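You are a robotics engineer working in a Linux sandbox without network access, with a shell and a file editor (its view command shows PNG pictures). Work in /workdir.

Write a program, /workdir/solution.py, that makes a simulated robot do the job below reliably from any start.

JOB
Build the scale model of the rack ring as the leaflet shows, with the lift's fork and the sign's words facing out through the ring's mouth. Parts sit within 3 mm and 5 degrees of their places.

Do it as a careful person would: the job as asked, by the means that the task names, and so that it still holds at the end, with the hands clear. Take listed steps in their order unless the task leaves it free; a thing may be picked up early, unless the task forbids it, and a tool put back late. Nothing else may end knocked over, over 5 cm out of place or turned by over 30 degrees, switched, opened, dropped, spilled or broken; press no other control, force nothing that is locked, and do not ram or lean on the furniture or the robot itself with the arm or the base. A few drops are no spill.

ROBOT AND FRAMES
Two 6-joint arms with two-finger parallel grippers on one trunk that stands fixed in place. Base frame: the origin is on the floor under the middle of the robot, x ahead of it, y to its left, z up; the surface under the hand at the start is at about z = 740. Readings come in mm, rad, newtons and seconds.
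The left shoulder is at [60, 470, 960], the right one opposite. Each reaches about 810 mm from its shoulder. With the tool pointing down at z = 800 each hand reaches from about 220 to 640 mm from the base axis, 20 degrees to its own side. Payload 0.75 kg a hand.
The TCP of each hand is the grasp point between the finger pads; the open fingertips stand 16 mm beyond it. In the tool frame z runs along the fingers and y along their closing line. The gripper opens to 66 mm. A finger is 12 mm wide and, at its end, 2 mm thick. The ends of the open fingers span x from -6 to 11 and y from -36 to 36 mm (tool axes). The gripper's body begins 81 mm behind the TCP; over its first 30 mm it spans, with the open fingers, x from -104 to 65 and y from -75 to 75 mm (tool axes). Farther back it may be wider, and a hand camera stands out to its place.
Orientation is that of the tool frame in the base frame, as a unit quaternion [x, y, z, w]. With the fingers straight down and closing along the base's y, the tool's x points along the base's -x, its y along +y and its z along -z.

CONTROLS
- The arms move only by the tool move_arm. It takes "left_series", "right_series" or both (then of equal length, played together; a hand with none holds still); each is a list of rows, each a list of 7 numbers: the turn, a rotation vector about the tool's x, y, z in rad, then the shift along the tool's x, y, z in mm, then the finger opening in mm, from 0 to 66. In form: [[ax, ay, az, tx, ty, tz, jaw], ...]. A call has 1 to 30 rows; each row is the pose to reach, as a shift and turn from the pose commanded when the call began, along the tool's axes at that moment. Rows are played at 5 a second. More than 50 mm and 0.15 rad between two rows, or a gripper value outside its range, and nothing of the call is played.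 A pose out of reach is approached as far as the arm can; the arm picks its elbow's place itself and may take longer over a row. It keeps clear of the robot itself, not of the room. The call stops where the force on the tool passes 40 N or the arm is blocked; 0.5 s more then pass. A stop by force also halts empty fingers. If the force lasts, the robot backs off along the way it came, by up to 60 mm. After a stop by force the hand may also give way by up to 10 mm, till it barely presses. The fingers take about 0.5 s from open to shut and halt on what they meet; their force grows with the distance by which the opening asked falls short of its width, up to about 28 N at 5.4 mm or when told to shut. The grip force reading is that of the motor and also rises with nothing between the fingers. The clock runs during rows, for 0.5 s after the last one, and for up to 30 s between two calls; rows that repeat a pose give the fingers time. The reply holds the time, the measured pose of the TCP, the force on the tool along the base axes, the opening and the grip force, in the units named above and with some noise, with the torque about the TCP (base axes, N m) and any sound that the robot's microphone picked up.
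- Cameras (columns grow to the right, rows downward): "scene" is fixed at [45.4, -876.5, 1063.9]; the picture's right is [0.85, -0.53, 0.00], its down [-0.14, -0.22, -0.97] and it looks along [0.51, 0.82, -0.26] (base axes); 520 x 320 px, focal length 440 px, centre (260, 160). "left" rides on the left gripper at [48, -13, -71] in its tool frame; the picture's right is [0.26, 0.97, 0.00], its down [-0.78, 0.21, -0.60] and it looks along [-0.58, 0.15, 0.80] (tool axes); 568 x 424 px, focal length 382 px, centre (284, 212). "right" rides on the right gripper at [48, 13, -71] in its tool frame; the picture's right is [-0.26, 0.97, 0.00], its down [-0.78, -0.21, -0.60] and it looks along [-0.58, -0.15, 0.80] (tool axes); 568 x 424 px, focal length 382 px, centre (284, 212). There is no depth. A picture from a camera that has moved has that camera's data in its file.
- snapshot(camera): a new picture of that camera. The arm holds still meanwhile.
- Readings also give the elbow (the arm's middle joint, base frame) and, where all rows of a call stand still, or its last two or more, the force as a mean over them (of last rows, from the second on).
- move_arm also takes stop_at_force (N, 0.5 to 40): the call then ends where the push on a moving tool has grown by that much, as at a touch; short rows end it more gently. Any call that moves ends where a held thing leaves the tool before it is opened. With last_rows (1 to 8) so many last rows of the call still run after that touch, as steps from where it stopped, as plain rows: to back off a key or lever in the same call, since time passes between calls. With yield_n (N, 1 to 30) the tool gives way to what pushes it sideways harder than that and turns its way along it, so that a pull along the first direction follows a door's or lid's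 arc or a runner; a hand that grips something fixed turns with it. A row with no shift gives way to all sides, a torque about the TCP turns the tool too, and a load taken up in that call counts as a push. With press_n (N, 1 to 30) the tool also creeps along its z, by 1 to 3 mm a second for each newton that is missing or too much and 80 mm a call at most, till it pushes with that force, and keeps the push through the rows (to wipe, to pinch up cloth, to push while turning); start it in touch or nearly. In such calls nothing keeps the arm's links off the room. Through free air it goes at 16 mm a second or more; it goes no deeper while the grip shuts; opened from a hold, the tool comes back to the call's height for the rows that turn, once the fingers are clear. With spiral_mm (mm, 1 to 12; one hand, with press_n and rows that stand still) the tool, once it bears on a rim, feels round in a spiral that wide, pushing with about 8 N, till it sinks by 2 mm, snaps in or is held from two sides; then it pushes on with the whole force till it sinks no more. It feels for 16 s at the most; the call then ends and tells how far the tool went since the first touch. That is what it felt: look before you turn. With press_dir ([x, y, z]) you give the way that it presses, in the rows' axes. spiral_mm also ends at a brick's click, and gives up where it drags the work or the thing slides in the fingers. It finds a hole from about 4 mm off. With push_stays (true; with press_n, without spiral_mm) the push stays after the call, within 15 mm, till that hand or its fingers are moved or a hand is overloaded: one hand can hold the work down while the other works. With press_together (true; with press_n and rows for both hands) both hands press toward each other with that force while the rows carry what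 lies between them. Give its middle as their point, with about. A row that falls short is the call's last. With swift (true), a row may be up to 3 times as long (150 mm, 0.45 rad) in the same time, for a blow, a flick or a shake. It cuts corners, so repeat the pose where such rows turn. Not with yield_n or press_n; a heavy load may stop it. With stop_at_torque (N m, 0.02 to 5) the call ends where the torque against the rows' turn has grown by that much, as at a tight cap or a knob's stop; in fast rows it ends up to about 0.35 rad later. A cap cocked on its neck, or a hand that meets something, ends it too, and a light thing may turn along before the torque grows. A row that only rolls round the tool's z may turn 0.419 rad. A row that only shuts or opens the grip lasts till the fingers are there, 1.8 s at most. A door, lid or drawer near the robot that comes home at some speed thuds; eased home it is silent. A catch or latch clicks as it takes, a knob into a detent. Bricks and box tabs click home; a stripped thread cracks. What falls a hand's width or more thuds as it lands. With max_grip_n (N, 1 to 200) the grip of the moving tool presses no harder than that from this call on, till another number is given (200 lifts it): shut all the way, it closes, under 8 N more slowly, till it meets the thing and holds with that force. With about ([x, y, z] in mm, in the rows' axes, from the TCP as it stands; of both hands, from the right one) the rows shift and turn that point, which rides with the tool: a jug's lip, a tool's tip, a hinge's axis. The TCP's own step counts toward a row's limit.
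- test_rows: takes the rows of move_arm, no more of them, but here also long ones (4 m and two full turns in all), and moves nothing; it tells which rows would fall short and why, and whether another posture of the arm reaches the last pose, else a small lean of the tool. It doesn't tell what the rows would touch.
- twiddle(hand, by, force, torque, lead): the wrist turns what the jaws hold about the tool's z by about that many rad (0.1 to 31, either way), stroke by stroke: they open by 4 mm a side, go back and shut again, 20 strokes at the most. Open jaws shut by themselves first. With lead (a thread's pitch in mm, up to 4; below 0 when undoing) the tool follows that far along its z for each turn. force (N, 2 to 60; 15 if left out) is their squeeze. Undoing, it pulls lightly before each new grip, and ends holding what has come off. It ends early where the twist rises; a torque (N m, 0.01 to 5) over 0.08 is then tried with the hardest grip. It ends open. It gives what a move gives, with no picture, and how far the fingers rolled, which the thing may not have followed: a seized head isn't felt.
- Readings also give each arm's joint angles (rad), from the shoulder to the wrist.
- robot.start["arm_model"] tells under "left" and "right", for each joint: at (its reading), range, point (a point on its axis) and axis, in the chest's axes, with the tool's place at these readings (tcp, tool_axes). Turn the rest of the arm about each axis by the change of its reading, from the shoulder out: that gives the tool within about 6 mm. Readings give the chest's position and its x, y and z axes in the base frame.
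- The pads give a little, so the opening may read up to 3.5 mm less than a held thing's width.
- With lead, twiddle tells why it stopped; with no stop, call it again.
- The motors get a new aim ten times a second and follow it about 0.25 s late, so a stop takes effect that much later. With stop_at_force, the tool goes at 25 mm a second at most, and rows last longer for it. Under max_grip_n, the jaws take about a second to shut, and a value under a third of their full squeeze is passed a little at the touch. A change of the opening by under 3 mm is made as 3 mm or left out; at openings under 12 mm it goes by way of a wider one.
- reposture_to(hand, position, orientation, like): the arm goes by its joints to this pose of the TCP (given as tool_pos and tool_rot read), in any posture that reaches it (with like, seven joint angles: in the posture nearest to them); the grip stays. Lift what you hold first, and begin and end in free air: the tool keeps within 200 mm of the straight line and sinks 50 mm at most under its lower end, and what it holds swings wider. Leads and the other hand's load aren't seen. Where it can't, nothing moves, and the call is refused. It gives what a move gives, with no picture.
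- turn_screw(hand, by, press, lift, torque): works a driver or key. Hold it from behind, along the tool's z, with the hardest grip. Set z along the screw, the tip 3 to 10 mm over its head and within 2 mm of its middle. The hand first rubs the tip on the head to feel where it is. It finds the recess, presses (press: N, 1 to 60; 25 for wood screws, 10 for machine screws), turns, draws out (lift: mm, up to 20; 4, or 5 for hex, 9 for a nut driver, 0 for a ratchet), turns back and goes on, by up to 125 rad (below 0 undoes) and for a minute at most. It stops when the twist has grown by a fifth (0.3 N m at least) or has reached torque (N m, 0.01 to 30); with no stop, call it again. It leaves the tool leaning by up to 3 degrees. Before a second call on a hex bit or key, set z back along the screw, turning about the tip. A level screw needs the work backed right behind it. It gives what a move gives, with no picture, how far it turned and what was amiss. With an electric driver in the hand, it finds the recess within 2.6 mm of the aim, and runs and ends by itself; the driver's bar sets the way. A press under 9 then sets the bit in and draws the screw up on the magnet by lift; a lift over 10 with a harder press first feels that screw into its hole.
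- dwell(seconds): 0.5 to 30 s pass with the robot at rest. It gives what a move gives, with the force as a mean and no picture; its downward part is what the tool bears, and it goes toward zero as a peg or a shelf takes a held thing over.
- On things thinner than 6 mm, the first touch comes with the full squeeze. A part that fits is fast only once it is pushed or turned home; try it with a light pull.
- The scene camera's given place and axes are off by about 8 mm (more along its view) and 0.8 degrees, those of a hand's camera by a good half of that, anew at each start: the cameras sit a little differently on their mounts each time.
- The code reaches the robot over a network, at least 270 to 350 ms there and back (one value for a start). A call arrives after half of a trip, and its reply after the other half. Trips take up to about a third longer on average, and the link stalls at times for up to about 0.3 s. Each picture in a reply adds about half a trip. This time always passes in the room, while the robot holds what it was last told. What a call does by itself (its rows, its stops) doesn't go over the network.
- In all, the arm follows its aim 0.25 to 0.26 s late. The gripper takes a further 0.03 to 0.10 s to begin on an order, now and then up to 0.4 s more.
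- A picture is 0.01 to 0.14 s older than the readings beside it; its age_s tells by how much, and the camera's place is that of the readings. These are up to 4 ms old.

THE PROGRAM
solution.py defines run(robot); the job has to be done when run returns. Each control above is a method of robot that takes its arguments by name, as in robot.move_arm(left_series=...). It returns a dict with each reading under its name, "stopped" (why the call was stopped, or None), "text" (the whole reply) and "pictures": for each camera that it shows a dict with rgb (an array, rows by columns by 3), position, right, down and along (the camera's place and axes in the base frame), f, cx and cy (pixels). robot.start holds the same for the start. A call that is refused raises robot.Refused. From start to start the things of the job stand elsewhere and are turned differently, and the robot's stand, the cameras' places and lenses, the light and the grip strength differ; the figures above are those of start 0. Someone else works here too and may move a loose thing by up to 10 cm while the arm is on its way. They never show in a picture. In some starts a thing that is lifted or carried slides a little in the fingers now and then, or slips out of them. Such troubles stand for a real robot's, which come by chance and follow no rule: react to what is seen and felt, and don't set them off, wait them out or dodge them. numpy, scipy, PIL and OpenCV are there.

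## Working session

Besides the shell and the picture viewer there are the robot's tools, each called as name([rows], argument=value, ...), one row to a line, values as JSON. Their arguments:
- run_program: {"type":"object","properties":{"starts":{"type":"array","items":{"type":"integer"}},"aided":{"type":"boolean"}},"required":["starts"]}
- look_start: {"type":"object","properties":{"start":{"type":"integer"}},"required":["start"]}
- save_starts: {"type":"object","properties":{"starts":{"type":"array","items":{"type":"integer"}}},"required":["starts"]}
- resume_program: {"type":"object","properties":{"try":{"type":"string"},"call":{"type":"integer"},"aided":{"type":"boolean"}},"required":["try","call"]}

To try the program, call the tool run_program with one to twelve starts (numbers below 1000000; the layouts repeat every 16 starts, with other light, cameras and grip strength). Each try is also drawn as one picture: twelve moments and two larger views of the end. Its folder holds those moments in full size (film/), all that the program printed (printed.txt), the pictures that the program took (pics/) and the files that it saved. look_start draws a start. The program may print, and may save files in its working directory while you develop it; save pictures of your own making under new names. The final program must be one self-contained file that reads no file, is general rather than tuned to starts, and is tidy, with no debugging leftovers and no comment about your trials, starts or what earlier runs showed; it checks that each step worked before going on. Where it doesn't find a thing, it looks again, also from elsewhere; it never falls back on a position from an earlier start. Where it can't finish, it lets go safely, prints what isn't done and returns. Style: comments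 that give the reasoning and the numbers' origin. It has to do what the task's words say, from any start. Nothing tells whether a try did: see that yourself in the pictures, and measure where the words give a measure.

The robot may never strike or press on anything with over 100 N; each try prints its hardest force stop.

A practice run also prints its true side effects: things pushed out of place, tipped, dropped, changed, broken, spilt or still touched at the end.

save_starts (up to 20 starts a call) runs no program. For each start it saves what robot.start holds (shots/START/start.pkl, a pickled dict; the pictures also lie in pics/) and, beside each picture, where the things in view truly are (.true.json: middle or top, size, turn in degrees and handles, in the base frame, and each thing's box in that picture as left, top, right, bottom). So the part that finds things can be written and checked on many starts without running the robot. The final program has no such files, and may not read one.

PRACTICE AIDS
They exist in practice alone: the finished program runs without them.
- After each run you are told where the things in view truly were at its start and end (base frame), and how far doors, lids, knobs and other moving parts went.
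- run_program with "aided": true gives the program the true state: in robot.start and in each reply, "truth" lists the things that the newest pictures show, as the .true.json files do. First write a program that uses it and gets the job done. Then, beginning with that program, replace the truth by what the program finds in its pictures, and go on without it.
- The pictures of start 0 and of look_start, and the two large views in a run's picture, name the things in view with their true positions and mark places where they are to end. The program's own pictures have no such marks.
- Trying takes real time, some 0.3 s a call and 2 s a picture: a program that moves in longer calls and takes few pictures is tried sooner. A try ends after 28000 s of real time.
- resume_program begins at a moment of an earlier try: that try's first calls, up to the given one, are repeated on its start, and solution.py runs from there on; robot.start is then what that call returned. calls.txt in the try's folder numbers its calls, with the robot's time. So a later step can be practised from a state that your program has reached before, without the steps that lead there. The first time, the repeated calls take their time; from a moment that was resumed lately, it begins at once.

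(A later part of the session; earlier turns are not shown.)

```bash
cd /workdir && cat src/l_build.py
```

```text
# ======================================================================================
# Taking parts and putting them in their places
# ======================================================================================

GRASP_GATE = (2, 2, 2, 1.2, 1.2)
# Where a part comes down on the rim time after time, its aim is shifted by so many gates' widths.
FEELING_ROUND = ((0, 0), (0, 0), (0, 1.5), (0, -1.5), (1.5, 0), (-1.5, 0), (0, 3), (0, -3))


class Builder(Planner):
    def __init__(self, robot):
        super().__init__(robot)
        self.filled = {"board": self.board}  # place: the part that has been put there
        self.suspects = []  # built-in things that a look has put in doubt

    def make_room(self, arm, poses):
        """Park the other arm if it is near these tool poses."""
        other = self.other(arm)
        if clearance(arm.side, arm.solve(poses), OPEN, [], other=self.balls(other), table=False).min() < MARGIN:
            self.park(other)

    # ---- Taking

    def pick(self, move):
        part, arm, width = move.part, move.arm, move.width
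        expected, seated = part.T @ move.grasp, part.seat is not None
        self.make_room(arm, np.r_[way_down(part, part.T, seated) @ move.grasp, [expected @ shift(-BACK_OFF * Z)]])
        self.travel(arm, arm.solve(expected @ shift(-BACK_OFF * Z)), width + SPARE)
        try:
            for next_stop in (shift(-24 * Z), np.eye(4)):
                if self.measure([self.look(arm)], {part: RELEASED if seated else standing(part)}, arm):
                    self.lose(part)
                if part.T is None or span(part.T @ move.grasp, expected) > 25:
                    raise Trouble(f"the {part.name} isn't where it was")
                arm.glide(shift(5 * Z) @ part.T @ move.grasp @ next_stop, 10)
            if not arm.home_in(shift(PINCH), part.T @ move.grasp @ shift(PINCH), GRASP_GATE, 0):
                raise Trouble(f"the fingers didn't get round the {part.name}")
            arm.grip([width + 6, width, width - 6, 0, 0])
            if not max(width - 12, 0.7) < arm.width < width + 4:
                raise Trouble(f"the fingers didn't close on the {part.name}")
        except Trouble:
            self.let_go(arm, width)
            raise
        hold = inv(arm.tool()) @ part.T
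        arm.hold = shift(-Y * (hold @ move.grasp)[1, 3]) @ hold  # the fingers have centred it
        arm.load, arm.span, part.seat = part, width, None
        for T in way_down(part, arm.tool() @ arm.hold, seated)[-2::-1]:
            arm.glide(T @ inv(arm.hold), 9)
        self.check_hold(arm)

    def check_hold(self, arm):
        """See how the load lies in the fingers now."""
        part = arm.load
        for doubt in (GRIPPED, SLIPPED):
            view = self.look(arm)
            if arm.width < 0.7:
                break
            if not self.measure([view], {part: doubt}, arm):
                return
        raise Trouble(f"the {part.name} doesn't lie in the hand as it did")

    def let_go(self, arm, width):
        arm.load = None
        if arm.jaw < width:
            arm.grip([max(width - 3, 3), width + 3, width + SPARE, width + SPARE])
        arm.glide(arm.tool() @ shift(-BACK_OFF * Z), 12)

    # ---- Putting

    def seats(self, part):
        """A part's seat as the partner of each of its two tips gives it, standing as it truly does."""
        return [self.filled[name].T @ inv(seat_of(name)) @ seat_of(part.place) for name in (STEPS[part.place] * 2)[:2]]

    def target(self, part, height=0.0):
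        """The upright pose, so far above its seat, in which a part's two tips are in line with its partners."""
        depth, up = min(height, part.sink), self.board.T[:3, 2]
        tips = np.array([carry(seat, tip + depth * Z) for seat, tip in zip(self.seats(part), part.tips)]) + (height - depth) * Z
        across = unit(np.cross(up, tips[1] - tips[0]))
        R = np.c_[np.cross(across, up), across, up]
        return pose(R, tips.mean(0) - R @ part.tips.mean(0))

    def partners(self, part):
        return [self.filled[name] for name in STEPS[part.place] if name != "board"]

    def post_observer(self, arm, poses, doubts):
        """Bring the other hand's camera to where it will best show the held part against its partner."""
        part, observer = arm.load, self.other(arm)
        way = arm.solve(np.r_[poses @ inv(arm.hold), [poses[-1] @ inv(arm.hold) @ shift(-BACK_OFF * Z)]])
        Q = self.viewpoints(observer, carry(poses[-2], part.tips.mean(0)), (140, 300), (10, 60), self.balls(arm, way), most=30)
        errors = []
        for q in Q:
            views = [View(self.arms, a, a.lens) for a in (arm, observer)]
            for view in views:
                view.reads = {arm: arm.reading_at(way[-3]), observer: observer.reading_at(q)}
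            errors.append(self.foreseen_error(part, views, doubts))
        return [view.arm for view in self.look_from(observer, Q, 12 * np.array(errors))]

    def foreseen_error(self, part, views, doubts):
        """How far (mm) such views would leave the part's tips in doubt against its partner."""
        scene = Scene(self, doubts)
        sights = scene.sights(views, doubts)
        index = free_vars(sights)
        H = block_diag(*(var.info for var in index))
        for s in sights:
            J, w = s.equations(index, 1.0, 0.6)
            H += J.T @ (w[:, None] * J)
        chain = scene.chain(part, views[0])
        tips, axes = np.repeat(carry(product(chain), part.tips), 3, 0), np.tile(np.diag([1, 1, 0.5]), (2, 1))
        L = leverage(chain, tips, axes, index) - leverage(scene.chains[self.filled[STEPS[part.place][0]]], tips, axes, index)
        return np.sqrt(np.trace(L @ np.linalg.solve(H, L.T)) / 2)

    def lower(self, arm, target):
        """Feel the load down its line, target(height), till it bears. Returns the height at which it does."""
        part, owed, wound = arm.load, 0.0, np.zeros(2)

        def standing_at():
            tips = carry(part.T, part.tips.mean(0))
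            above = tips[2] - carry(target(0), part.tips.mean(0))[2]
            return above, (carry(target(above), part.tips.mean(0)) - tips)[:2]

        height, miss = standing_at()
        for _ in range(40):
            # Its partner guides it, so a small miss is one of the estimate, and one that lasts isn't fought.
            step, aside = np.clip(height, 2, 5), unit(miss) * max(norm(miss) - 0.5, 0) * (norm(wound) < 4)
            arm.slide([*aside, -step])
            before, (height, miss) = (height, miss), standing_at()
            wound += aside - before[1] + miss
            owed = 0 if before[0] - height > max(0.5 * step, 0.7) else owed + step - before[0] + height
            if owed > (TOUCH if height < 2.5 else 2 * TOUCH) or height < -4:
                break
        return height

    def set_down(self, arm, spot):
        part = arm.load
        poses = way_down(part, spot, False)
        self.make_room(arm, poses @ inv(arm.hold))
        self.travel(arm, arm.solve(poses[0] @ inv(arm.hold)))
        self.check_hold(arm)
        arm.glide(shift(8 * Z) @ spot @ inv(arm.hold), 10)
        self.lower(arm, lambda height: shift(height * Z) @ spot)
        part.floor, part.T = spot[2, 3], flat(*part.T[:2, 3], spot[2, 3], yaw_of(part.T))
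        self.let_go(arm, arm.span)

    def insert(self, arm, alike):
        part = arm.load
        arm.hold = arm.hold @ alike
        doubts = {self.board: SURVEYED, **{partner: partner.slop for partner in self.partners(part)}, part: GRIPPED}
        poses = way_down(part, self.board.T @ seat_of(part.place), True)
        self.make_room(arm, poses @ inv(arm.hold))
        self.travel(arm, arm.solve(poses[0] @ inv(arm.hold)))
        self.check_hold(arm)
        cameras = self.post_observer(arm, poses, doubts) + [arm]

        def inspect():
            amiss = self.measure([self.look(camera) for camera in cameras], doubts, arm)
            if amiss:
                self.suspects = [thing for thing in amiss if thing is not part]
                raise Trouble("not as expected: " + ", ".join(thing.name for thing in amiss))

        inspect()
        try:
            self.mate(arm, inspect)
        except Trouble:
            if arm.width > 0.7:
                arm.glide(shift(Z * (poses[0, 2, 3] - part.T[2, 3])) @ arm.tool(), 6)
            raise
        part.seat, self.filled[part.place] = inv(self.board.T) @ part.T, part
        self.let_go(arm, arm.span)
        self.suspects = self.partners(part) + [part]
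        if self.verdict(self.suspects, [self.look(camera) for camera in cameras]) == []:
            self.suspects = []

    def mate(self, arm, inspect):
        """Line the load up over its partners by sight, and feel it home."""
        part, target = arm.load, functools.partial(self.target, arm.load)
        middle = shift(part.tips.mean(0))
        for offset in part.entry[1:]:
            arm.glide(target(offset[2]) @ shift(*offset[:2], 0) @ inv(arm.hold), 8)
        for aside in FEELING_ROUND:
            def goal():
                return target(part.sink) @ middle @ shift(*(aside * part.gate[3:]), 0)

            inspect()
            if part.name == "bin":  # pressing on the tray would tip the mast, so it is let go just above its floor
                if arm.home_in(arm.hold @ middle, goal(), part.gate, 0) or part.T[2, 3] < goal()[2, 3] + 1:
                    return
            else:
                arm.home_in(arm.hold @ middle, goal(), part.gate, -3)
                inspect()
                if arm.home_in(arm.hold @ middle, goal(), part.gate, 2.5) and self.lower(arm, target) < 2.5:
                    return
            arm.glide(target(part.entry[-1, 2]) @ inv(arm.hold), 5)
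        raise Trouble(f"the {part.name} wouldn't go in")

    # ---- Checking

    def sits(self, part):
        """Whether a part is home on its partners. One that has caught on something stands 4 mm or more too high."""
        seats = self.seats(part)
        misses = np.array([carry(inv(seat) @ part.T, tip) - tip for seat, tip in zip(seats, part.tips)])
        return misses[:, 2].max() < 2 and norm(misses).max() < 3 and norm(gap(part.T, seats[0])[:3]) < 4.5 * DEG

    def verdict(self, things, views):
        """Those of the built-in things that these views don't show in their places."""
        parts = [thing for thing in things if thing is not self.board]
        doubts = {self.board: SURVEYED, **{part: RELEASED for part in parts}}
        return self.measure(views, doubts, views[-1].arm) or [part for part in parts if not self.sits(part)]

    def review(self, things):
        """Look at built-in things from new sides. Those that are wrong every time are taken off the books."""
        wrong, middle = things, np.mean([carry(thing.T, thing.shape.centre) for thing in things], 0)
        for _ in range(3):
            views = [view for arm in self.arms if not arm.load for view in self.peek(arm, middle, (150, 280), (25, 70))]
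            wrong = [thing for thing in self.verdict(things, views) if thing in wrong] if views else wrong
            if not wrong:
                return
        if self.board in wrong:
            return self.lose(self.board)
        for part in wrong[::-1]:
            if not any(part.place in STEPS.get(place, ()) for place in self.filled):
                print(f"The {part.name} isn't in its place.")
                del self.filled[part.place]

    def lose(self, thing):
        """Forget a thing's pose. It may have been moved by 10 cm."""
        was = carry(thing.T, thing.shape.centre)
        self.lost[thing] = was, keep_out(circle(100 + thing.shape.radius, 12) + was[:2], thing.shape.corners[:, 2].max())
        thing.T = thing.seat = None

    def find_lost(self):
        """Search round the last known spot of each lost thing, and then ever farther."""
        for thing, (was, _) in list(self.lost.items()):
            views = []
            for reach in (130, 170, 300, 1000):
                area = np.clip(was[[0, 0, 1, 1]] + reach * np.array([-1, 1, -1, 1]), *np.reshape(TABLE_AREA, (2, 2)).repeat(2, 0).T)
                self.sweep(views, area, 2 if reach < 200 else 4)
                self.search([thing], views, area + thing.shape.radius * np.array([-1, 1, -1, 1]))
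                if thing.T is not None:
                    del self.lost[thing]
                    break
            else:
                raise GiveUp(f"the {thing.name} wasn't found")

    # ---- The job

    def choose(self, place):
        """The next move for a place; the plain sections are alike, so it takes the one that is easiest to bring."""
        parts = [part for part in self.things.values() if isinstance(part, Part)]
        if not any(part.place == place for part in parts):
            name = "plain" if place in ("right", "back", "left") else place
            moves = []
            for part in [part for part in parts if part.place is None and part.name.startswith(name)]:
                part.place = place
                moves.append(self.plan(part))
                part.place = None
            min(moves, key=lambda move: move.cost).part.place = place
        part = next(part for part in parts if part.place == place)
        move = self.plan(part)
        if move.cost == np.inf and not self.holder_of(part):
            move = min([move, *self.clearing(part)], key=lambda move: move.cost)
        if move.cost == np.inf:
            raise Trouble(f"no grasp brings the {part.name} to its place")
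        return move

    def advance(self, place):
        """Make one move toward filling a place."""
        move = self.choose(place)
        if not self.holder_of(move.part):
            self.pick(move)
            move = self.plan(move.part) if move.part.place == place else move
        if move.spot is not None:
            self.set_down(move.arm, move.spot)
        elif np.isfinite(move.cost):
            self.insert(move.arm, move.alike)

    def take_stock(self):
        """Make sure of whatever has been lost or is in doubt."""
        for arm in self.arms:
            if arm.load and arm.width < 0.7:
                print(f"The {arm.load.name} has slipped out of the {arm.side} hand.")
                self.lose(arm.load)
                arm.load = None
        self.find_lost()
        if self.suspects:
            self.review(self.suspects)
            self.suspects = []

    def build(self):
        tries = collections.Counter()
        while True:
            place = next((place for place in STEPS if place not in self.filled), None)
            tries[place] += 1
            if tries[place] > 10:
                raise GiveUp("it took too many tries")
            try:
                self.take_stock()
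                if place is None:
                    return
                self.advance(place)
            except Trouble as trouble:
                print(f"{place}: {trouble}")


def run(robot):
    builder = Builder(robot)
    try:
        builder.survey()
        builder.build()
    except (Trouble, GiveUp) as reason:
        print(f"Gave up: {reason}. Not done: {', '.join(place for place in STEPS if place not in builder.filled)}.")
    for arm in builder.arms:
        builder.park(arm)
```

```bash
cd /workdir && cat src/g_world.py && cat tools/x_log.py && cat tools/mk.sh
```

```text
# ======================================================================================
# The things on the table, their places in the model, and how they may be held
# ======================================================================================

SPARE = 12.0  # the jaws open so much wider than what they take
BACK_OFF = 55.0  # how far back along its fingers a hand begins and ends a grasp
ASKEW = 20.0  # the drawback of a grasp that isn't square to the gripped faces


class Thing:
    """Something on the table. turns is the number of yaws that look alike."""

    def __init__(self, name, shape, turns=1):
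        self.name, self.shape, self.outline, self.turns = name, shape, shape, turns  # a search goes by the outline
        self.T = None  # where it is taken to be; None while that isn't known
        self.floor = TABLE  # the height of what it stands on
        self.seat = None  # its pose on the board, once it is built in
        dots = np.vstack([shape.corners, shape.P])
        self.dots = dots[np.unique(np.round(dots / 7), axis=0, return_index=True)[1]]

    def alike(self):
        return [turn(Z * 2 * np.pi * k / self.turns) for k in range(self.turns)]


class Part(Thing):
    """holds: (point, closing direction, width, drawback) in its own frame.

    entry: offsets from its seat, through which it is brought in; at the last one it is lined up.
    tips: two points of the features that mate; sink: how far those slide together.
    gate: how far off (as in Arm.home_in) they may meet; about half of what their fit allows.
    slop: how loosely it sits in its place, as the spreads of a Var."""

    def __init__(self, name, shape, turns, holds, entry, tips, sink, gate, slop=(0.5, 0.5, 1.5, 0.9, 0.9, 0.5)):
        super().__init__(name, shape, turns)
        self.entry, self.tips = np.array(entry, float), np.array(tips, float)
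        self.sink, self.gate, self.slop = sink, np.array(gate), slop
        self.grasps, self.widths, self.drawbacks = map(np.array, zip(*grasps_of(shape, holds)))
        self.steady = name not in ("mast", "sign")  # these two barely stand by themselves
        self.place = None  # the name of its place in the model


def grasps_of(shape, holds):
    """Tool poses in a part's frame in which the open hand is clear of it and both fingertips will meet it.

    They lean about the closing line. Some are also askew to the gripped faces, a last resort for reach."""
    half, lean, skew = grid((0, 180), within(75, 7.5), within(21, 7)).T
    turns = spin(2, half * DEG) @ spin(1, lean * DEG) @ spin(0, skew * DEG)
    for point, closing, width, drawback in holds:
        R = np.c_[np.cross(closing, -Z), closing, -Z] @ turns
        balls, tips = hand_balls("left", width + SPARE), grid((-5, 5), (-0.5, 0.5), [3.85])
        rise = -3.85 - (R[:, 2] @ (tips * [1, width + SPARE, 1]).T).min(1)  # keeps the fingertips' lowest corner at its height
        pinch = pose(R, point + np.outer(rise, Z))
        way_in = pinch[:, None] @ shift(np.outer(np.linspace(0, -BACK_OFF, 5), Z) - PINCH)
        clear = (shape.distance(carry(way_in, balls[:, :3])) - balls[:, 3]).min((1, 2)) > 1.8
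        meets = shape.distance(carry(pinch, tips * [0.8, 0.8 * width, 0.5])).reshape(-1, 2, 2).min(1).max(1) < 0
        for k in np.flatnonzero(clear & meets):
            yield way_in[k, 0], width, drawback + (lean[k] / 40) ** 2 + ASKEW * abs(skew[k]) / 7


def make_things():
    def rack(name, colour, pin_bay=None):
        holds = [(carry(bay_frame(a), [0, PIN_RADIUS - 4, RACK_HEIGHT - 8]), bay_frame(a)[:3, 1], BAY_OUT - BAY_IN + 8,
                  abs(a) / 20) for a in BAYS]
        holes = at_height(arc(PEG_RADIUS, 100, 80, 1) - [0, RACK_RADIUS], 0)
        # Neighbours stand 2 mm apart, so a section comes down outside the ring and is moved in over its pegs.
        section = Part(name, rack_shape(colour, pin_bay), 1, holds, [(0, 22, 40), (0, 22, 15), (0, 0, 13)],
                       holes, 8, (0.7, 0.7, 0.8, 0.7, 0.7))
        section.outline = rack_shape("grey", None)
        return section

    def pair(x, y=0):
        return [(-x, y, 0), (x, y, 0)]

    things = [
        Thing("board", board_shape()),
        Thing("leaflet", leaflet_shape()),
        Thing("holder", holder_shape()),
        Part("pedestal", pedestal_shape(), 4, [((0, 0, 17), rot(Z * a * DEG) @ X, 30, 0) for a in range(0, 180, 15)],
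             [(0, 0, 35), (0, 0, 13)], pair(6), 7, (1, 1, 1, 0.5, 0.5)),
        Part("mast", mast_shape(), 4, [((0, 0, 70), axis, 12, 0) for axis in (X, Y)],
             [(0, 0, 45), (0, 0, SOCKET_DEPTH + 6)], pair(6), SOCKET_DEPTH, (0.8, 0.8, 1, 0.7, 0.7), (2.5, 2.5, 2, 0.8, 0.8, 0.5)),
        Part("fork", fork_shape(), 1, [((0, SLEEVE_AT, 10), X, 20, 0), ((0, SLEEVE_AT, 14), Y, 20, 2), ((0, -12, 5.5), X, 26, 6)],
             [(0, 0, 78), (0, 0, 56)], pair(6, SLEEVE_AT), 50, (1, 1, 1, 0.7, 0.7), (2.5, 2.5, 2, 2.5, 2.5, 1.5)),
        Part("bin", bin_shape(), 2, [((0, 0, 12), X, 19, 0), ((0, 0, 12), Y, 29, 1)],
             [(0, 0, 35), (0, 0, 11)], pair(8), 1.3, (1.2, 1.2, 1, 0.6, 0.6)),
        rack("red-footed rack section", "red", 20),
        rack("green-footed rack section", "green", -20),
        *(rack(f"plain rack section {k}", "grey") for k in (1, 2, 3)),
        Part("tie beam", beam_shape(), 2, [((x, 0, 6), Y, 22, abs(x) / 50) for x in (0, -25, 25, -50, 50)],
             [(0, 0, 40), (0, 0, 18)], pair(67.55), 11, (1, 0.5, 0.25, 0.4, 0.4)),
        Part("sign", sign_shape(), 1, [((x, 0, 21), Y, 3, abs(x) / 25) for x in (0, -25, 25)],
             [(0, 0, 35), (0, 0, SLOT_DEPTH + 6)], pair(40), SLOT_DEPTH, (1, 0.7, 0.3, 0.5, 0.22))]
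    return {thing.name: thing for thing in things}


# The places in the leaflet's order, each with the places of what it rests on.
STEPS = {"pedestal": ["board"], "mast": ["pedestal"], "fork": ["mast"], "bin": ["fork"],
         "right": ["board"], "back": ["board"], "left": ["board"], "red": ["board"], "green": ["board"],
         "tie beam": ["red", "green"], "sign": ["tie beam"]}


def seat_of(place):
    """The pose on the board that belongs to a place."""
    mast = DECK + 26 - SOCKET_DEPTH
    across = PIN_RADIUS * np.sin(-50 * DEG)  # the top pins stand 50 degrees round from the board's x
    if place in FIELDS:
        return flat(0, 0, DECK, (FIELDS[place] - 90) * DEG) @ shift(0, RACK_RADIUS, 0)
    return shift({"board": (0, 0, 0), "pedestal": (0, 0, DECK), "mast": (0, 0, mast),
                  "fork": (0, -SLEEVE_AT, mast + COLLAR_TOP),
                  "bin": (0, TRAY_AT - SLEEVE_AT, mast + COLLAR_TOP + TRAY_FLOOR),
                  "tie beam": (0, across, DECK + RACK_HEIGHT),
                  "sign": (0, across, DECK + RACK_HEIGHT + 9 - SLOT_DEPTH)}[place])


def stand_shape():
    """The robot's own slab and the columns under its shoulders."""
    s = Shape(1e3)
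    s.prism(rect(-500, 172, -620, 620), 770, 835)
    for at in SHOULDER.values():
        s.prism(circle(75, 8) + at[:2], 835, 920)
    return s.done()


STAND = stand_shape()
FAR = 60.0  # gaps wider than this are all alike


def arm_balls(side, Q, jaw):
    """Centres and radii of the balls that stand for an arm and its hand, in each of the postures."""
    _, points, T = links(side, Q)
    hand = hand_balls(side, jaw)
    shoulder, elbow, wrist = (points[:, k, None] for k in (1, 2, 3))
    u = np.linspace(0, 1, 7)[:-1, None]
    limbs = np.concatenate([elbow + u * (wrist - elbow), elbow + u[1:4] * (shoulder - elbow)], 1)
    return np.concatenate([carry(T, hand[:, :3]), limbs], 1), np.r_[hand[:, 3], [42] * 9], T


def gaps_to(shape, T, centres, radii):
    """Per posture, the least gap between its balls and a shape that stands at T."""
    local = carry(inv(T), centres)
    low, high = shape.corners.min(0), shape.corners.max(0)
    near = np.maximum(low - local, local - high).max(-1) - radii < FAR
    gaps = np.full(near.shape, FAR)
    if near.any():
        gaps[near] = shape.distance(local[near]) - np.broadcast_to(radii, near.shape)[near]
    return np.minimum(gaps.min(-1), FAR)


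def clearance(side, Q, jaw, things, load=None, other=None, table=True):
    """Per posture, the least gap (mm) to the table, the stand, the things and the other arm's balls.

    load is a held thing's points in the tool's frame."""
    centres, radii, T = arm_balls(side, np.atleast_2d(Q), jaw)
    if load is not None:
        centres, radii = np.concatenate([centres, carry(T, load)], 1), np.r_[radii, np.zeros(len(load))]
    gaps = np.full(len(centres), FAR)
    if table:
        gaps = np.minimum((centres[..., 2] - radii).min(1) - TABLE, gaps_to(STAND, np.eye(4), centres, radii + 10))
    for thing in things:
        gaps = np.minimum(gaps, gaps_to(thing.shape, thing.T, centres, radii))
    if other is not None:
        for size in np.unique(other[1]):
            apart = cKDTree(other[0][other[1] == size]).query(centres, distance_upper_bound=size + 42 + FAR)[0]
            gaps = np.minimum(gaps, (apart - radii).min(1) - size)
    return gaps




# ---- development harness (not part of the final program)
import pickle, time, traceback
np.set_printoptions(precision=2, suppress=True, linewidth=220)
_LOG = []; _CTX = dict(clock=0, calls=0, snaps=0, n=0, truth=[], force=0, text='')
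_U = np.r_[[1 / DEG] * 3, 1, 1, 1]
def log(*a):
    with open('log.txt', 'a') as f: print(f"[{_CTX['calls']} {_CTX['clock']:.0f}s]", *a, file=f)
def state_of(b):
    return dict(things={n: (t.T, t.seat, getattr(t, 'place', None), t.floor) for n, t in b.things.items()},
                arms={a.side: {k: (v.name if k == 'load' and v else v) for k, v in vars(a).items() if k not in ('robot', 'lens')} for a in b.arms},
                filled={k: v.name for k, v in b.filled.items()}, table_top=getattr(b, 'table_top', None), unseen=len(b.unseen))
def restore(b, st):
    for n, (T, seat, place, floor) in st['things'].items():
        t = b.things[n]; t.T, t.seat, t.floor = T, seat, floor
        if isinstance(t, Part): t.place = place
    for a in b.arms:
        vars(a).update(st['arms'][a.side]); a.load = a.load and b.things[a.load]
    b.filled = {k: b.things[v] for k, v in st['filled'].items()}; b.table_top = st['table_top']
    if not st['unseen']: b.unseen = []
class Tap:
    def __init__(self, robot): self.r, self.start, self.Refused = robot, robot.start, robot.Refused
    def __getattr__(self, name):
        def call(**k):
            r = getattr(self.r, name)(**k)
            _CTX['calls'] += 1; _CTX['clock'] = r.get('clock', _CTX['clock']); _CTX['reply'] = r
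            if name == 'snapshot': _CTX['snaps'] += 1; _CTX['truth'] = r.get('truth', [])
            if r.get('stopped'): log('STOPPED', name, r['text'][:600])
            else:
                extra = [l for l in r['text'].split('\n') if any(w in l.lower() for w in ('sound', 'thud', 'click', 'heard', 'crack'))]
                if extra: log('HEARD', extra)
            return r
        return call
def wrap(cls, name, before=None, after=None):
    f = getattr(cls, name)
    def g(self, *a, **k):
        c = before(self, *a, **k) if before else None
        r = f(self, *a, **k)
        if after: after(self, r, c, *a, **k)
        return r
    setattr(cls, name, g)
def _look(self, view, c, arm): view.index = _CTX['snaps']
wrap(Lookout, 'look', after=_look)
def pack(views): return [(v.arm.side, v.index, {a.side: r for a, r in v.reads.items()}, {a.side: w for a, w in v.widths.items()}) for v in views]
def _m0(self, views, doubts, worker, *a, **k):
    _CTX['n'] += 1
    pickle.dump(dict(state=state_of(self), views=pack(views), doubts={t.name: d for t, d in doubts.items()}, worker=worker.side, truth=_CTX['truth']), open(f"m_{_CTX['n']:03d}.pkl", 'wb'))
    return {t: t.T for t in doubts}
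def _m1(self, amiss, old, views, doubts, worker, *a, **k):
    sc = Scene(self, doubts, worker); ss = sc.sights(views, doubts); out = []
    for t in doubts:
        sup = ' '.join('%d/%.2f' % support([s for s in ss if s.thing is t and s.view is v]) for v in views)
        out.append(f"{t.name[:8]} {sup} {gap(t.T, old[t]) * _U if t.T is not None and old[t] is not None else None}")
    log(f"m{_CTX['n']}", 'AMISS ' + str([t.name for t in amiss]) if amiss else '', ' | '.join(out))
wrap(Lookout, 'measure', _m0, _m1)
def _s0(self, by): return self.tool()
def _s1(self, r, T, by):
    d = gap(self.tool(), T) * _U
    log('   slide', np.array(by), '->', d[3:], 'F', _CTX['reply'][self.side + '_contact_force'], 'z %.1f' % (self.load.T[2, 3] if self.load else self.tool()[2, 3]))
wrap(Arm, 'slide', _s0, _s1)
def _c0(self, steps): return self.read, self.tool()
def _c1(self, r, c, steps):
    if VERBOSE: log('    creep', (steps * 1e3).round(1), '->', ((self.read - c[0]) * 1e3).round(1), 'lag', (self.lag() * 1e3).round(0), 'd', gap(self.tool(), c[1])[3:].round(1))
    _CTX['creeps'] = _CTX.get('creeps', 0) + 1
wrap(Arm, 'creep', _c0, _c1)
VERBOSE = False
def _h0(self, *a): _CTX['creeps'] = 0
def _h1(self, r, c, frame, goal, gate, depth):
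    m = gap(self.tool() @ frame, goal) * _U; R = rot(-Z * yaw_of(goal))
    log('  home_in depth', depth, r, 'creeps', _CTX['creeps'], 'off', R @ m[:3], R @ m[3:])
wrap(Arm, 'home_in', _h0, _h1)
wrap(Arm, 'glide', after=lambda self, r, c, T, pace, **k: log('  glide miss', gap(self.tool(), T) * _U))
wrap(Arm, 'grip', _s0 and (lambda self, j: self.tool()), lambda self, r, T, j: log('  grip', np.array(j), 'width', self.width, 'force', _CTX['reply'][self.side + '_finger_force'], 'moved', gap(self.tool(), T) * _U))
wrap(Bench, 'travel', after=lambda self, r, c, arm, goal, *a, **k: log('  travel', arm.side, 'to', arm.tool()[:3, 3], 'miss', gap(arm.tool(), forward(arm.side, goal)) * _U, 'width', arm.width))
wrap(Builder, 'pick', lambda self, m: log('PICK', m.part.name, m.arm.side, 'cost %.1f' % m.cost, 'lean %.0f' % np.degrees(np.arccos(-m.grasp[2, 2])), 'at', m.part.T[:3, 3], 'spot', None if m.spot is None else m.spot[:3, 3]))
wrap(Builder, 'lower', after=lambda self, h, c, *a, **k: log('  lowered to', h))
wrap(Builder, 'insert', lambda self, arm, *a: log('INSERT', arm.load.name, arm.load.place))
wrap(Builder, 'set_down', lambda self, arm, spot: log('SET DOWN', arm.load.name, spot[:3, 3]))
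wrap(Builder, 'sits', after=lambda self, r, c, p: log('SITS', p.name, r, None if p.seat is None else gap(p.seat, seat_of(p.place)) * _U, 'vs partner', gap(p.T, self.target(p)) * _U))
def _f0(self, place):
    log('======== ADVANCE', place); pickle.dump(state_of(self), open(f"cp_{_CTX['calls']}_{place.replace(' ', '')}.pkl", 'wb'))
wrap(Builder, 'advance', _f0)
def _sv(self, r, c):
    for t in self.things.values(): log('  found', t.name, t.T[:3, 3], '%.0f' % (yaw_of(t.T) / DEG))
wrap(Lookout, 'survey', after=_sv)
_print = print
def print(*a, **k):
    if 'file' not in k: log('PRINT', *a)
    _print(*a, **k)
_run = run
RESUME = None
def run(robot):
    t0 = time.time()
    pickle.dump({k: v for k, v in robot.start.items()}, open('start.pkl', 'wb'))
    try:
        if RESUME:
            st = pickle.load(open(RESUME, 'rb')); start = robot.start
            tap = Tap(robot); tap.start = pickle.load(open(RESUME.rsplit('/', 1)[0] + '/start.pkl', 'rb'))
            pickle.dump(tap.start, open('start.pkl', 'wb'))
            Lookout.survey = lambda self: restore(self, st)
            _run(tap)
        else:
            _run(Tap(robot))
    except Exception:
        log(traceback.format_exc()); _print('CRASH', traceback.format_exc().strip().split('\n')[-1])
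    log('END real %.0f s' % (time.time() - t0), _CTX['snaps'], 'pictures')
#!/bin/bash
# builds solution.py from the sources, plus any extra files given
cd /workdir; cat src/*.py "$@" > solution.py; python -c "import ast;ast.parse(open('/workdir/solution.py').read())"
```

```bash
cd /workdir && cat src/k_plan.py src/i_bench.py
```

```text
# ======================================================================================
# Choosing an arm and a grasp, and a spot to change them where no grasp serves from start to finish
# ======================================================================================

LIFT = 45.0
DETOUR = 5.0  # setting a part down and taking it anew costs as much as so much awkwardness


def way_down(part, T, seated):
    """The poses that a part passes through on its way down to T, or up from it."""
    offsets = np.vstack([part.entry if seated else Z * LIFT, np.zeros(3)])
    return T[..., None, :, :] @ shift(offsets)


def hand_postures(arm, way, grasps):
    """Postures by stage and grasp: along a part's way down, and with the empty hand backing off from it."""
    tools = way[..., None, :, :] @ grasps
    backed = tools[..., -1:, :, :, :] @ shift(np.outer([0.3, 0.6, 1], -BACK_OFF * Z))[:, None]
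    return inverse(arm.side, np.concatenate([tools, backed], -4))


def stretch(Q):
    """Per grasp, the awkwardness of coming near the joints' limits."""
    free = slack(Q).min(-2)
    return np.where(free > -0.02, ((0.25 - free).clip(0) / 0.2) ** 2 + 300 * (0.02 - free).clip(0), np.inf)


class Planner(Lookout):
    def awkwardness(self, part, T, seated, grasps, widths, wanted=None):
        """Per arm and grasp, the cost of holding a part at T; infinite where it can't be done."""
        on_board = seated or T[2, 3] > TABLE + DECK - 3
        near = [thing for thing in self.obstacles(part) if not (on_board and thing is self.board)]
        way, costs = way_down(part, T, seated), []
        if seated and any(gaps_to(thing.shape, thing.T, carry(way, part.dots), 0).min() < 3 for thing in near if thing.seat is None):
            return np.full((2, len(grasps)), np.inf)
        for k, arm in enumerate(self.arms):
            Q = hand_postures(arm, way, grasps)
            cost = stretch(Q) + (0 if wanted is None else np.where(np.isfinite(wanted[k]), 0, np.inf))
            for width in np.unique(widths):
                some = np.flatnonzero(np.isfinite(cost) & (widths == width))
                if len(some):
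                    postures = Q[:, some].reshape(-1, 6)
                    room, low = (clearance(arm.side, postures, width + SPARE, things, table=table).reshape(len(Q), -1).min(0)
                                 for things, table in ((near, False), ([self.board], True)))
                    cost[some] += np.where((room > 2.5) & (low > 0.8), ((12 - room).clip(0) / 6) ** 2, np.inf)
            costs.append(cost)
        return np.array(costs)

    def spots(self, part):
        """Free places to stand a part on: the table, or the board between its pegs."""
        rows = grid(np.arange(*TABLE_AREA[:2], 20), np.arange(*TABLE_AREA[2:], 20), np.arange(0, 360 / part.turns, 15) * DEG)
        rows = rows[self.rng.random(len(rows)) < np.where(norm(rows[:, :2] - self.board.T[:2, 3]) < 150, 1, 0.12)]
        T = pose(spin(2, rows[:, 2]), at_height(rows[:, :2], TABLE))
        foot = part.dots[part.dots[:, 2] < 5][::2]
        on_board = np.abs(carry(inv(self.board.T) @ T, 0.6 * foot)[..., :2]).max((1, 2)) < 135
        on_table = (carry(T, foot)[..., :2] @ self.table_top[:, :2].T + self.table_top[:, 2]).max((1, 2)) < 0
        on_table &= gaps_to(self.board.shape, self.board.T, carry(T, foot), 0) > 15
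        studs = carry(self.board.T, at_height(np.vstack([PEGS, square(8)]), 1.5))
        on_board &= part.shape.distance(carry(inv(T), studs)).min(1) > 9
        T[on_board, 2, 3] += DECK
        T = T[on_board | on_table]
        for thing in self.obstacles(part, self.board):
            T = T[gaps_to(thing.shape, thing.T, carry(T, part.dots[::2]), 0) > 12]
        return T

    def plan(self, part):
        """The next move toward the part's place: its cost, the arm, the grasp and its width, and where it leads.

        That is a spot or, in the part's own frame, the one of its alike turns that is to lie on its seat."""
        move = self.plan_among(part, part.drawbacks < ASKEW)
        return move if move.cost < ASKEW else self.plan_among(part, part.drawbacks < np.inf)

    def plan_among(self, part, allowed):
        grasps, widths, drawbacks = part.grasps[allowed], part.widths[allowed], part.drawbacks[allowed]
        holder = self.holder_of(part)
        if holder:
            grasps, widths, drawbacks = np.r_[[inv(holder.hold)], grasps], np.r_[holder.span, widths], np.r_[0, drawbacks]
            first = np.full((2, len(grasps)), np.inf)
            first[self.arms.index(holder), 0] = 0
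        else:
            first = drawbacks + self.awkwardness(part, part.T, part.seat is not None, grasps, widths)
        seat, turns = self.board.T @ seat_of(part.place), part.alike()
        ends = np.array([self.awkwardness(part, seat @ inv(alike), True, grasps, widths) for alike in turns])
        ends[..., drawbacks >= ASKEW] += ASKEW  # such a hold may yet twist, so it is better changed before fine work
        way, k, g = np.unravel_index((first + ends).argmin(), ends.shape)
        best = Move((first + ends).min(), part, self.arms[k], grasps[g], widths[g], None, turns[way])
        toll = DETOUR * (1 if part.steady else 6)
        if best.cost > toll + 1:
            last = drawbacks + ends.min(0) + toll
            last[:, :bool(holder)] = np.inf
            best = min([best, *self.detours(part, self.spots(part), grasps, widths, first, last)], key=lambda move: move.cost)
        return best

    def detours(self, part, spots, grasps, widths, first, last):
        """Moves to the spots where one of the first grasps can hand over to one of the last."""
        hope = np.zeros(len(spots))
        for costs in (first, last):
            cheapest = np.full(len(spots), np.inf)
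            for arm, cost in zip(self.arms, costs):
                some = np.argsort(cost)[:min(24, np.isfinite(cost).sum())]
                for g in some:
                    Q = hand_postures(arm, way_down(part, spots, False), grasps[g:g + 1])
                    cheapest = np.minimum(cheapest, cost[g] + stretch(Q)[:, 0])
            spots, hope = spots[np.isfinite(cheapest)], (hope + cheapest)[np.isfinite(cheapest)]
        best = np.inf
        for s in np.argsort(hope + self.rng.uniform(0, 1, len(hope)))[:150]:
            if hope[s] < best - 0.5:
                here = self.awkwardness(part, spots[s], False, grasps, widths, np.minimum(first, last))
                k, g = np.unravel_index((first + here).argmin(), first.shape)
                cost = (first + here).min() + (last + here).min()
                best = min(best, cost)
                yield Move(cost, part, self.arms[k], grasps[g], widths[g], spots[s], None)

    def clearing(self, part):
        """Where a loose part is in this one's way, the move that stands it elsewhere on the table."""
        loose = [thing for thing in self.obstacles(part) if isinstance(thing, Part) and thing.seat is None and thing.steady]
        for other in loose:
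            T, other.T = other.T, None
            move = self.plan(part)
            other.T = T
            if np.isfinite(move.cost):
                poses = np.array([part.T, self.board.T @ seat_of(part.place) if move.spot is None else move.spot])
                taken = np.vstack([carry(poses, part.dots).reshape(-1, 3), carry(poses[0] @ move.grasp, np.outer(range(-400, 0, 20), Z))])
                spots = self.spots(other)
                spots = spots[(spots[:, 2, 3] == TABLE) & (cKDTree(taken[:, :2]).query(spots[:, :2, 3])[0] > 170)]
                first = other.drawbacks + self.awkwardness(other, T, False, other.grasps, other.widths)
                yield from self.detours(other, spots, other.grasps, other.widths, first, np.tile(other.drawbacks, (2, 1)))


Move = collections.namedtuple("Move", "cost part arm grasp width spot alike")


# ======================================================================================
# Getting about the bench
# ======================================================================================

MARGIN = 24.0  # mm kept clear in quick moves: sag, trailing and cut corners take up to about 15
POINTING_DOWN = pose(np.diag([-1.0, 1, -1]))


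class NoWay(Trouble):
    """No clear route was found, so nothing has moved."""


def keep_out(outline, height):
    """A block of space that may hold something that hasn't been seen."""
    shape = Shape(1e3)
    shape.prism(outline, 0, height)
    block = Thing("unseen", shape.done())
    block.T = shift(0, 0, TABLE)
    return block


class Bench:
    def __init__(self, robot):
        self.robot, self.things = robot, make_things()
        self.board = self.things["board"]
        self.arms = [Arm(robot, side) for side in SHOULDER]
        self.rng = np.random.default_rng(0)
        self.lost = {}  # thing: where it was last, and a block over all the room that it may now take up
        # No part is over 120 mm high; the leaflet, 265 mm high, stands at the back.
        self.unseen = [keep_out(rect(150, 1200, -900, 900), 135), keep_out(rect(600, 1200, -900, 900), 280)]

    def other(self, arm):
        return self.arms[arm is self.arms[0]]

    def holder_of(self, thing):
        return next((arm for arm in self.arms if arm.load is thing), None)

    def known(self):
        return [thing for thing in self.things.values() if thing.T is not None]

    def obstacles(self, *but):
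        return [thing for thing in self.known() if thing not in but] + self.unseen + [block for _, block in self.lost.values()]

    def balls(self, arm, Q=None):
        """An arm as an obstacle, swollen because the robot keeps its own distance from itself."""
        centres, radii, _ = arm_balls(arm.side, np.atleast_2d(arm.posture() if Q is None else Q), arm.jaw)
        return centres.reshape(-1, 3), np.tile(np.ceil(radii / 15) * 15 + 15, len(centres))

    def gaps(self, arm, Q, jaw, balls):
        load = carry(arm.hold, arm.load.dots) if arm.load else None
        return clearance(arm.side, Q, jaw, self.obstacles(arm.load), load, balls)

    def leg(self, arm, a, b):
        """Postures from a to b, straight in the joints; the wrist keeps a load upright where it can."""
        length = max(span(*forward(arm.side, np.array([a, b]))), 450 * np.abs(a - b).max())
        Q = np.linspace(a, b, 3 + int(length / 14))
        if arm.load:
            T = forward(arm.side, Q)
            up = (T @ arm.hold)[:, :3, 2]
            wanted = unit(np.linspace(up[0], up[-1], len(Q)))
            turns = unit(np.cross(up, wanted)) * np.arccos((up * wanted).sum(1).clip(-1, 1))[:, None]
            R = Rotation.from_rotvec(turns).as_matrix() @ T[:, :3, :3]
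            level = inverse(arm.side, pose(R, wrist_of(T) + WRIST_TO_TCP * R[..., 2]))
            if slack(level).min() > -0.06 and np.abs(np.diff(level, axis=0)).max() < 0.2:
                return level
        return Q

    def vias(self, arm, ends, scatter):
        """Postures to pass through: raised along the direct way, drawn back from its ends, and so many at random."""
        direct = self.leg(arm, *ends)
        bases = forward(arm.side, direct[np.linspace(0, len(direct) - 1, 4).astype(int)])
        raised = [shift(Z * up + back * unit((SHOULDER[arm.side] - T[:3, 3]) * [1, 1, 0])) @ T
                  for T in bases for up, back in ((45, 0), (90, 0), (140, 20), (200, 50), (90, 90), (170, 140), (30, 70))]
        backed = [shift(Z * up) @ T @ shift(-back * Z) for T in bases[[0, -1]] for back in (40, 100) for up in (0, 40)]
        random = self.rng.choice(ends, scatter) + self.rng.normal(size=(scatter, 6)) * self.rng.uniform(0.05, 0.4, (scatter, 1))
        Q = np.vstack([inverse(arm.side, np.array(raised + backed)), random, self.home(arm)])
        return Q[slack(Q) > 0]

    def route(self, arm, goal, jaw, margin):
        """The shortest clear chain of legs; None if there is none."""
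        ends, balls = np.array([arm.posture(), goal]), self.balls(self.other(arm))
        poses, room = forward(arm.side, ends), self.gaps(arm, ends, jaw, balls)

        def clear(Q):  # near the ends, where it is slow, the way may be as narrow as they are
            need = (room - 2 + (margin / 54) ** 2 * span(forward(arm.side, Q)[:, None], poses)).min(1)
            return self.gaps(arm, Q, jaw, balls) >= np.minimum(need, margin)

        vias = self.vias(arm, ends, 0 if margin == MARGIN else 120)
        nodes = np.vstack([ends, vias[clear(vias)]])
        T = forward(arm.side, nodes)
        cost = np.maximum(span(T[:, None], T), LEVER * np.abs(nodes[:, None] - nodes).max(-1)) + 120  # a stop's worth
        legs = {}
        for _ in range(150):
            length, before = shortest_path(cost, indices=0, return_predecessors=True)
            if not np.isfinite(length[1]):
                break
            chain = [1]
            while chain[0]:
                chain.insert(0, before[chain[0]])
            for i, j in zip(chain, chain[1:]):
                if (i, j) not in legs:
                    legs[i, j] = self.leg(arm, nodes[i], nodes[j])
                    if not clear(legs[i, j]).all():
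                        cost[i, j] = np.inf
                        break
            else:
                return [legs[step] for step in zip(chain, chain[1:])]
        return None

    def home(self, arm):
        """High over the arm's own side, out of the other's way."""
        return inverse(arm.side, shift(330, 0.85 * SHOULDER[arm.side][1], 1010) @ POINTING_DOWN)

    def travel(self, arm, goal, jaw=None, may_park=True):
        """Go to a posture, slowly where only a narrow way is found. The jaws shut at the start, or open at the end."""
        jaw, other = arm.jaw if jaw is None or arm.load else jaw, self.other(arm)
        narrow = min(jaw, arm.jaw)
        if may_park and clearance(arm.side, goal, jaw, [], other=self.balls(other), table=False)[0] < 0.5 * MARGIN:
            self.park(other)
        for margin, pace in ((MARGIN, 30 if arm.load else 37), (MARGIN / 2, 14)):
            legs = self.route(arm, goal, arm.width if arm.load else narrow, margin)
            if legs is None and may_park and self.park(other):
                legs = self.route(arm, goal, arm.width if arm.load else narrow, margin)
            if legs:
                Q = np.vstack([np.vstack([timed(arm.side, leg, pace), leg[-1]]) for leg in legs])
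                return arm.play(Q, np.where(np.arange(len(Q)) < len(Q) - 3, narrow, jaw))
        raise NoWay(f"no clear way for the {arm.side} arm")

    def park(self, arm):
        """Send an arm home; True if it had to move for that."""
        away = np.abs(arm.posture() - self.home(arm)).max() > 0.1
        if away:
            self.travel(arm, self.home(arm), may_park=False)
        return away

    def viewpoints(self, arm, target, distance, steepness, balls=None, most=150):
        """Clear postures that aim the arm's camera at a point, from within these distances and angles."""
        around, roll = self.rng.uniform(0, 2 * np.pi, (2, 4000))
        R = spin(2, around) @ spin(1, (90 + self.rng.uniform(*steepness, 4000)) * DEG) @ spin(2, roll)
        Q = inverse(arm.side, pose(R, target - self.rng.uniform(*distance, (4000, 1)) * R[..., 2]) @ inv(arm.mount))
        Q = Q[slack(Q) > 0.06][:4 * most]
        return Q[self.gaps(arm, Q, OPEN, balls) > MARGIN + 2][:most] if len(Q) else Q
```

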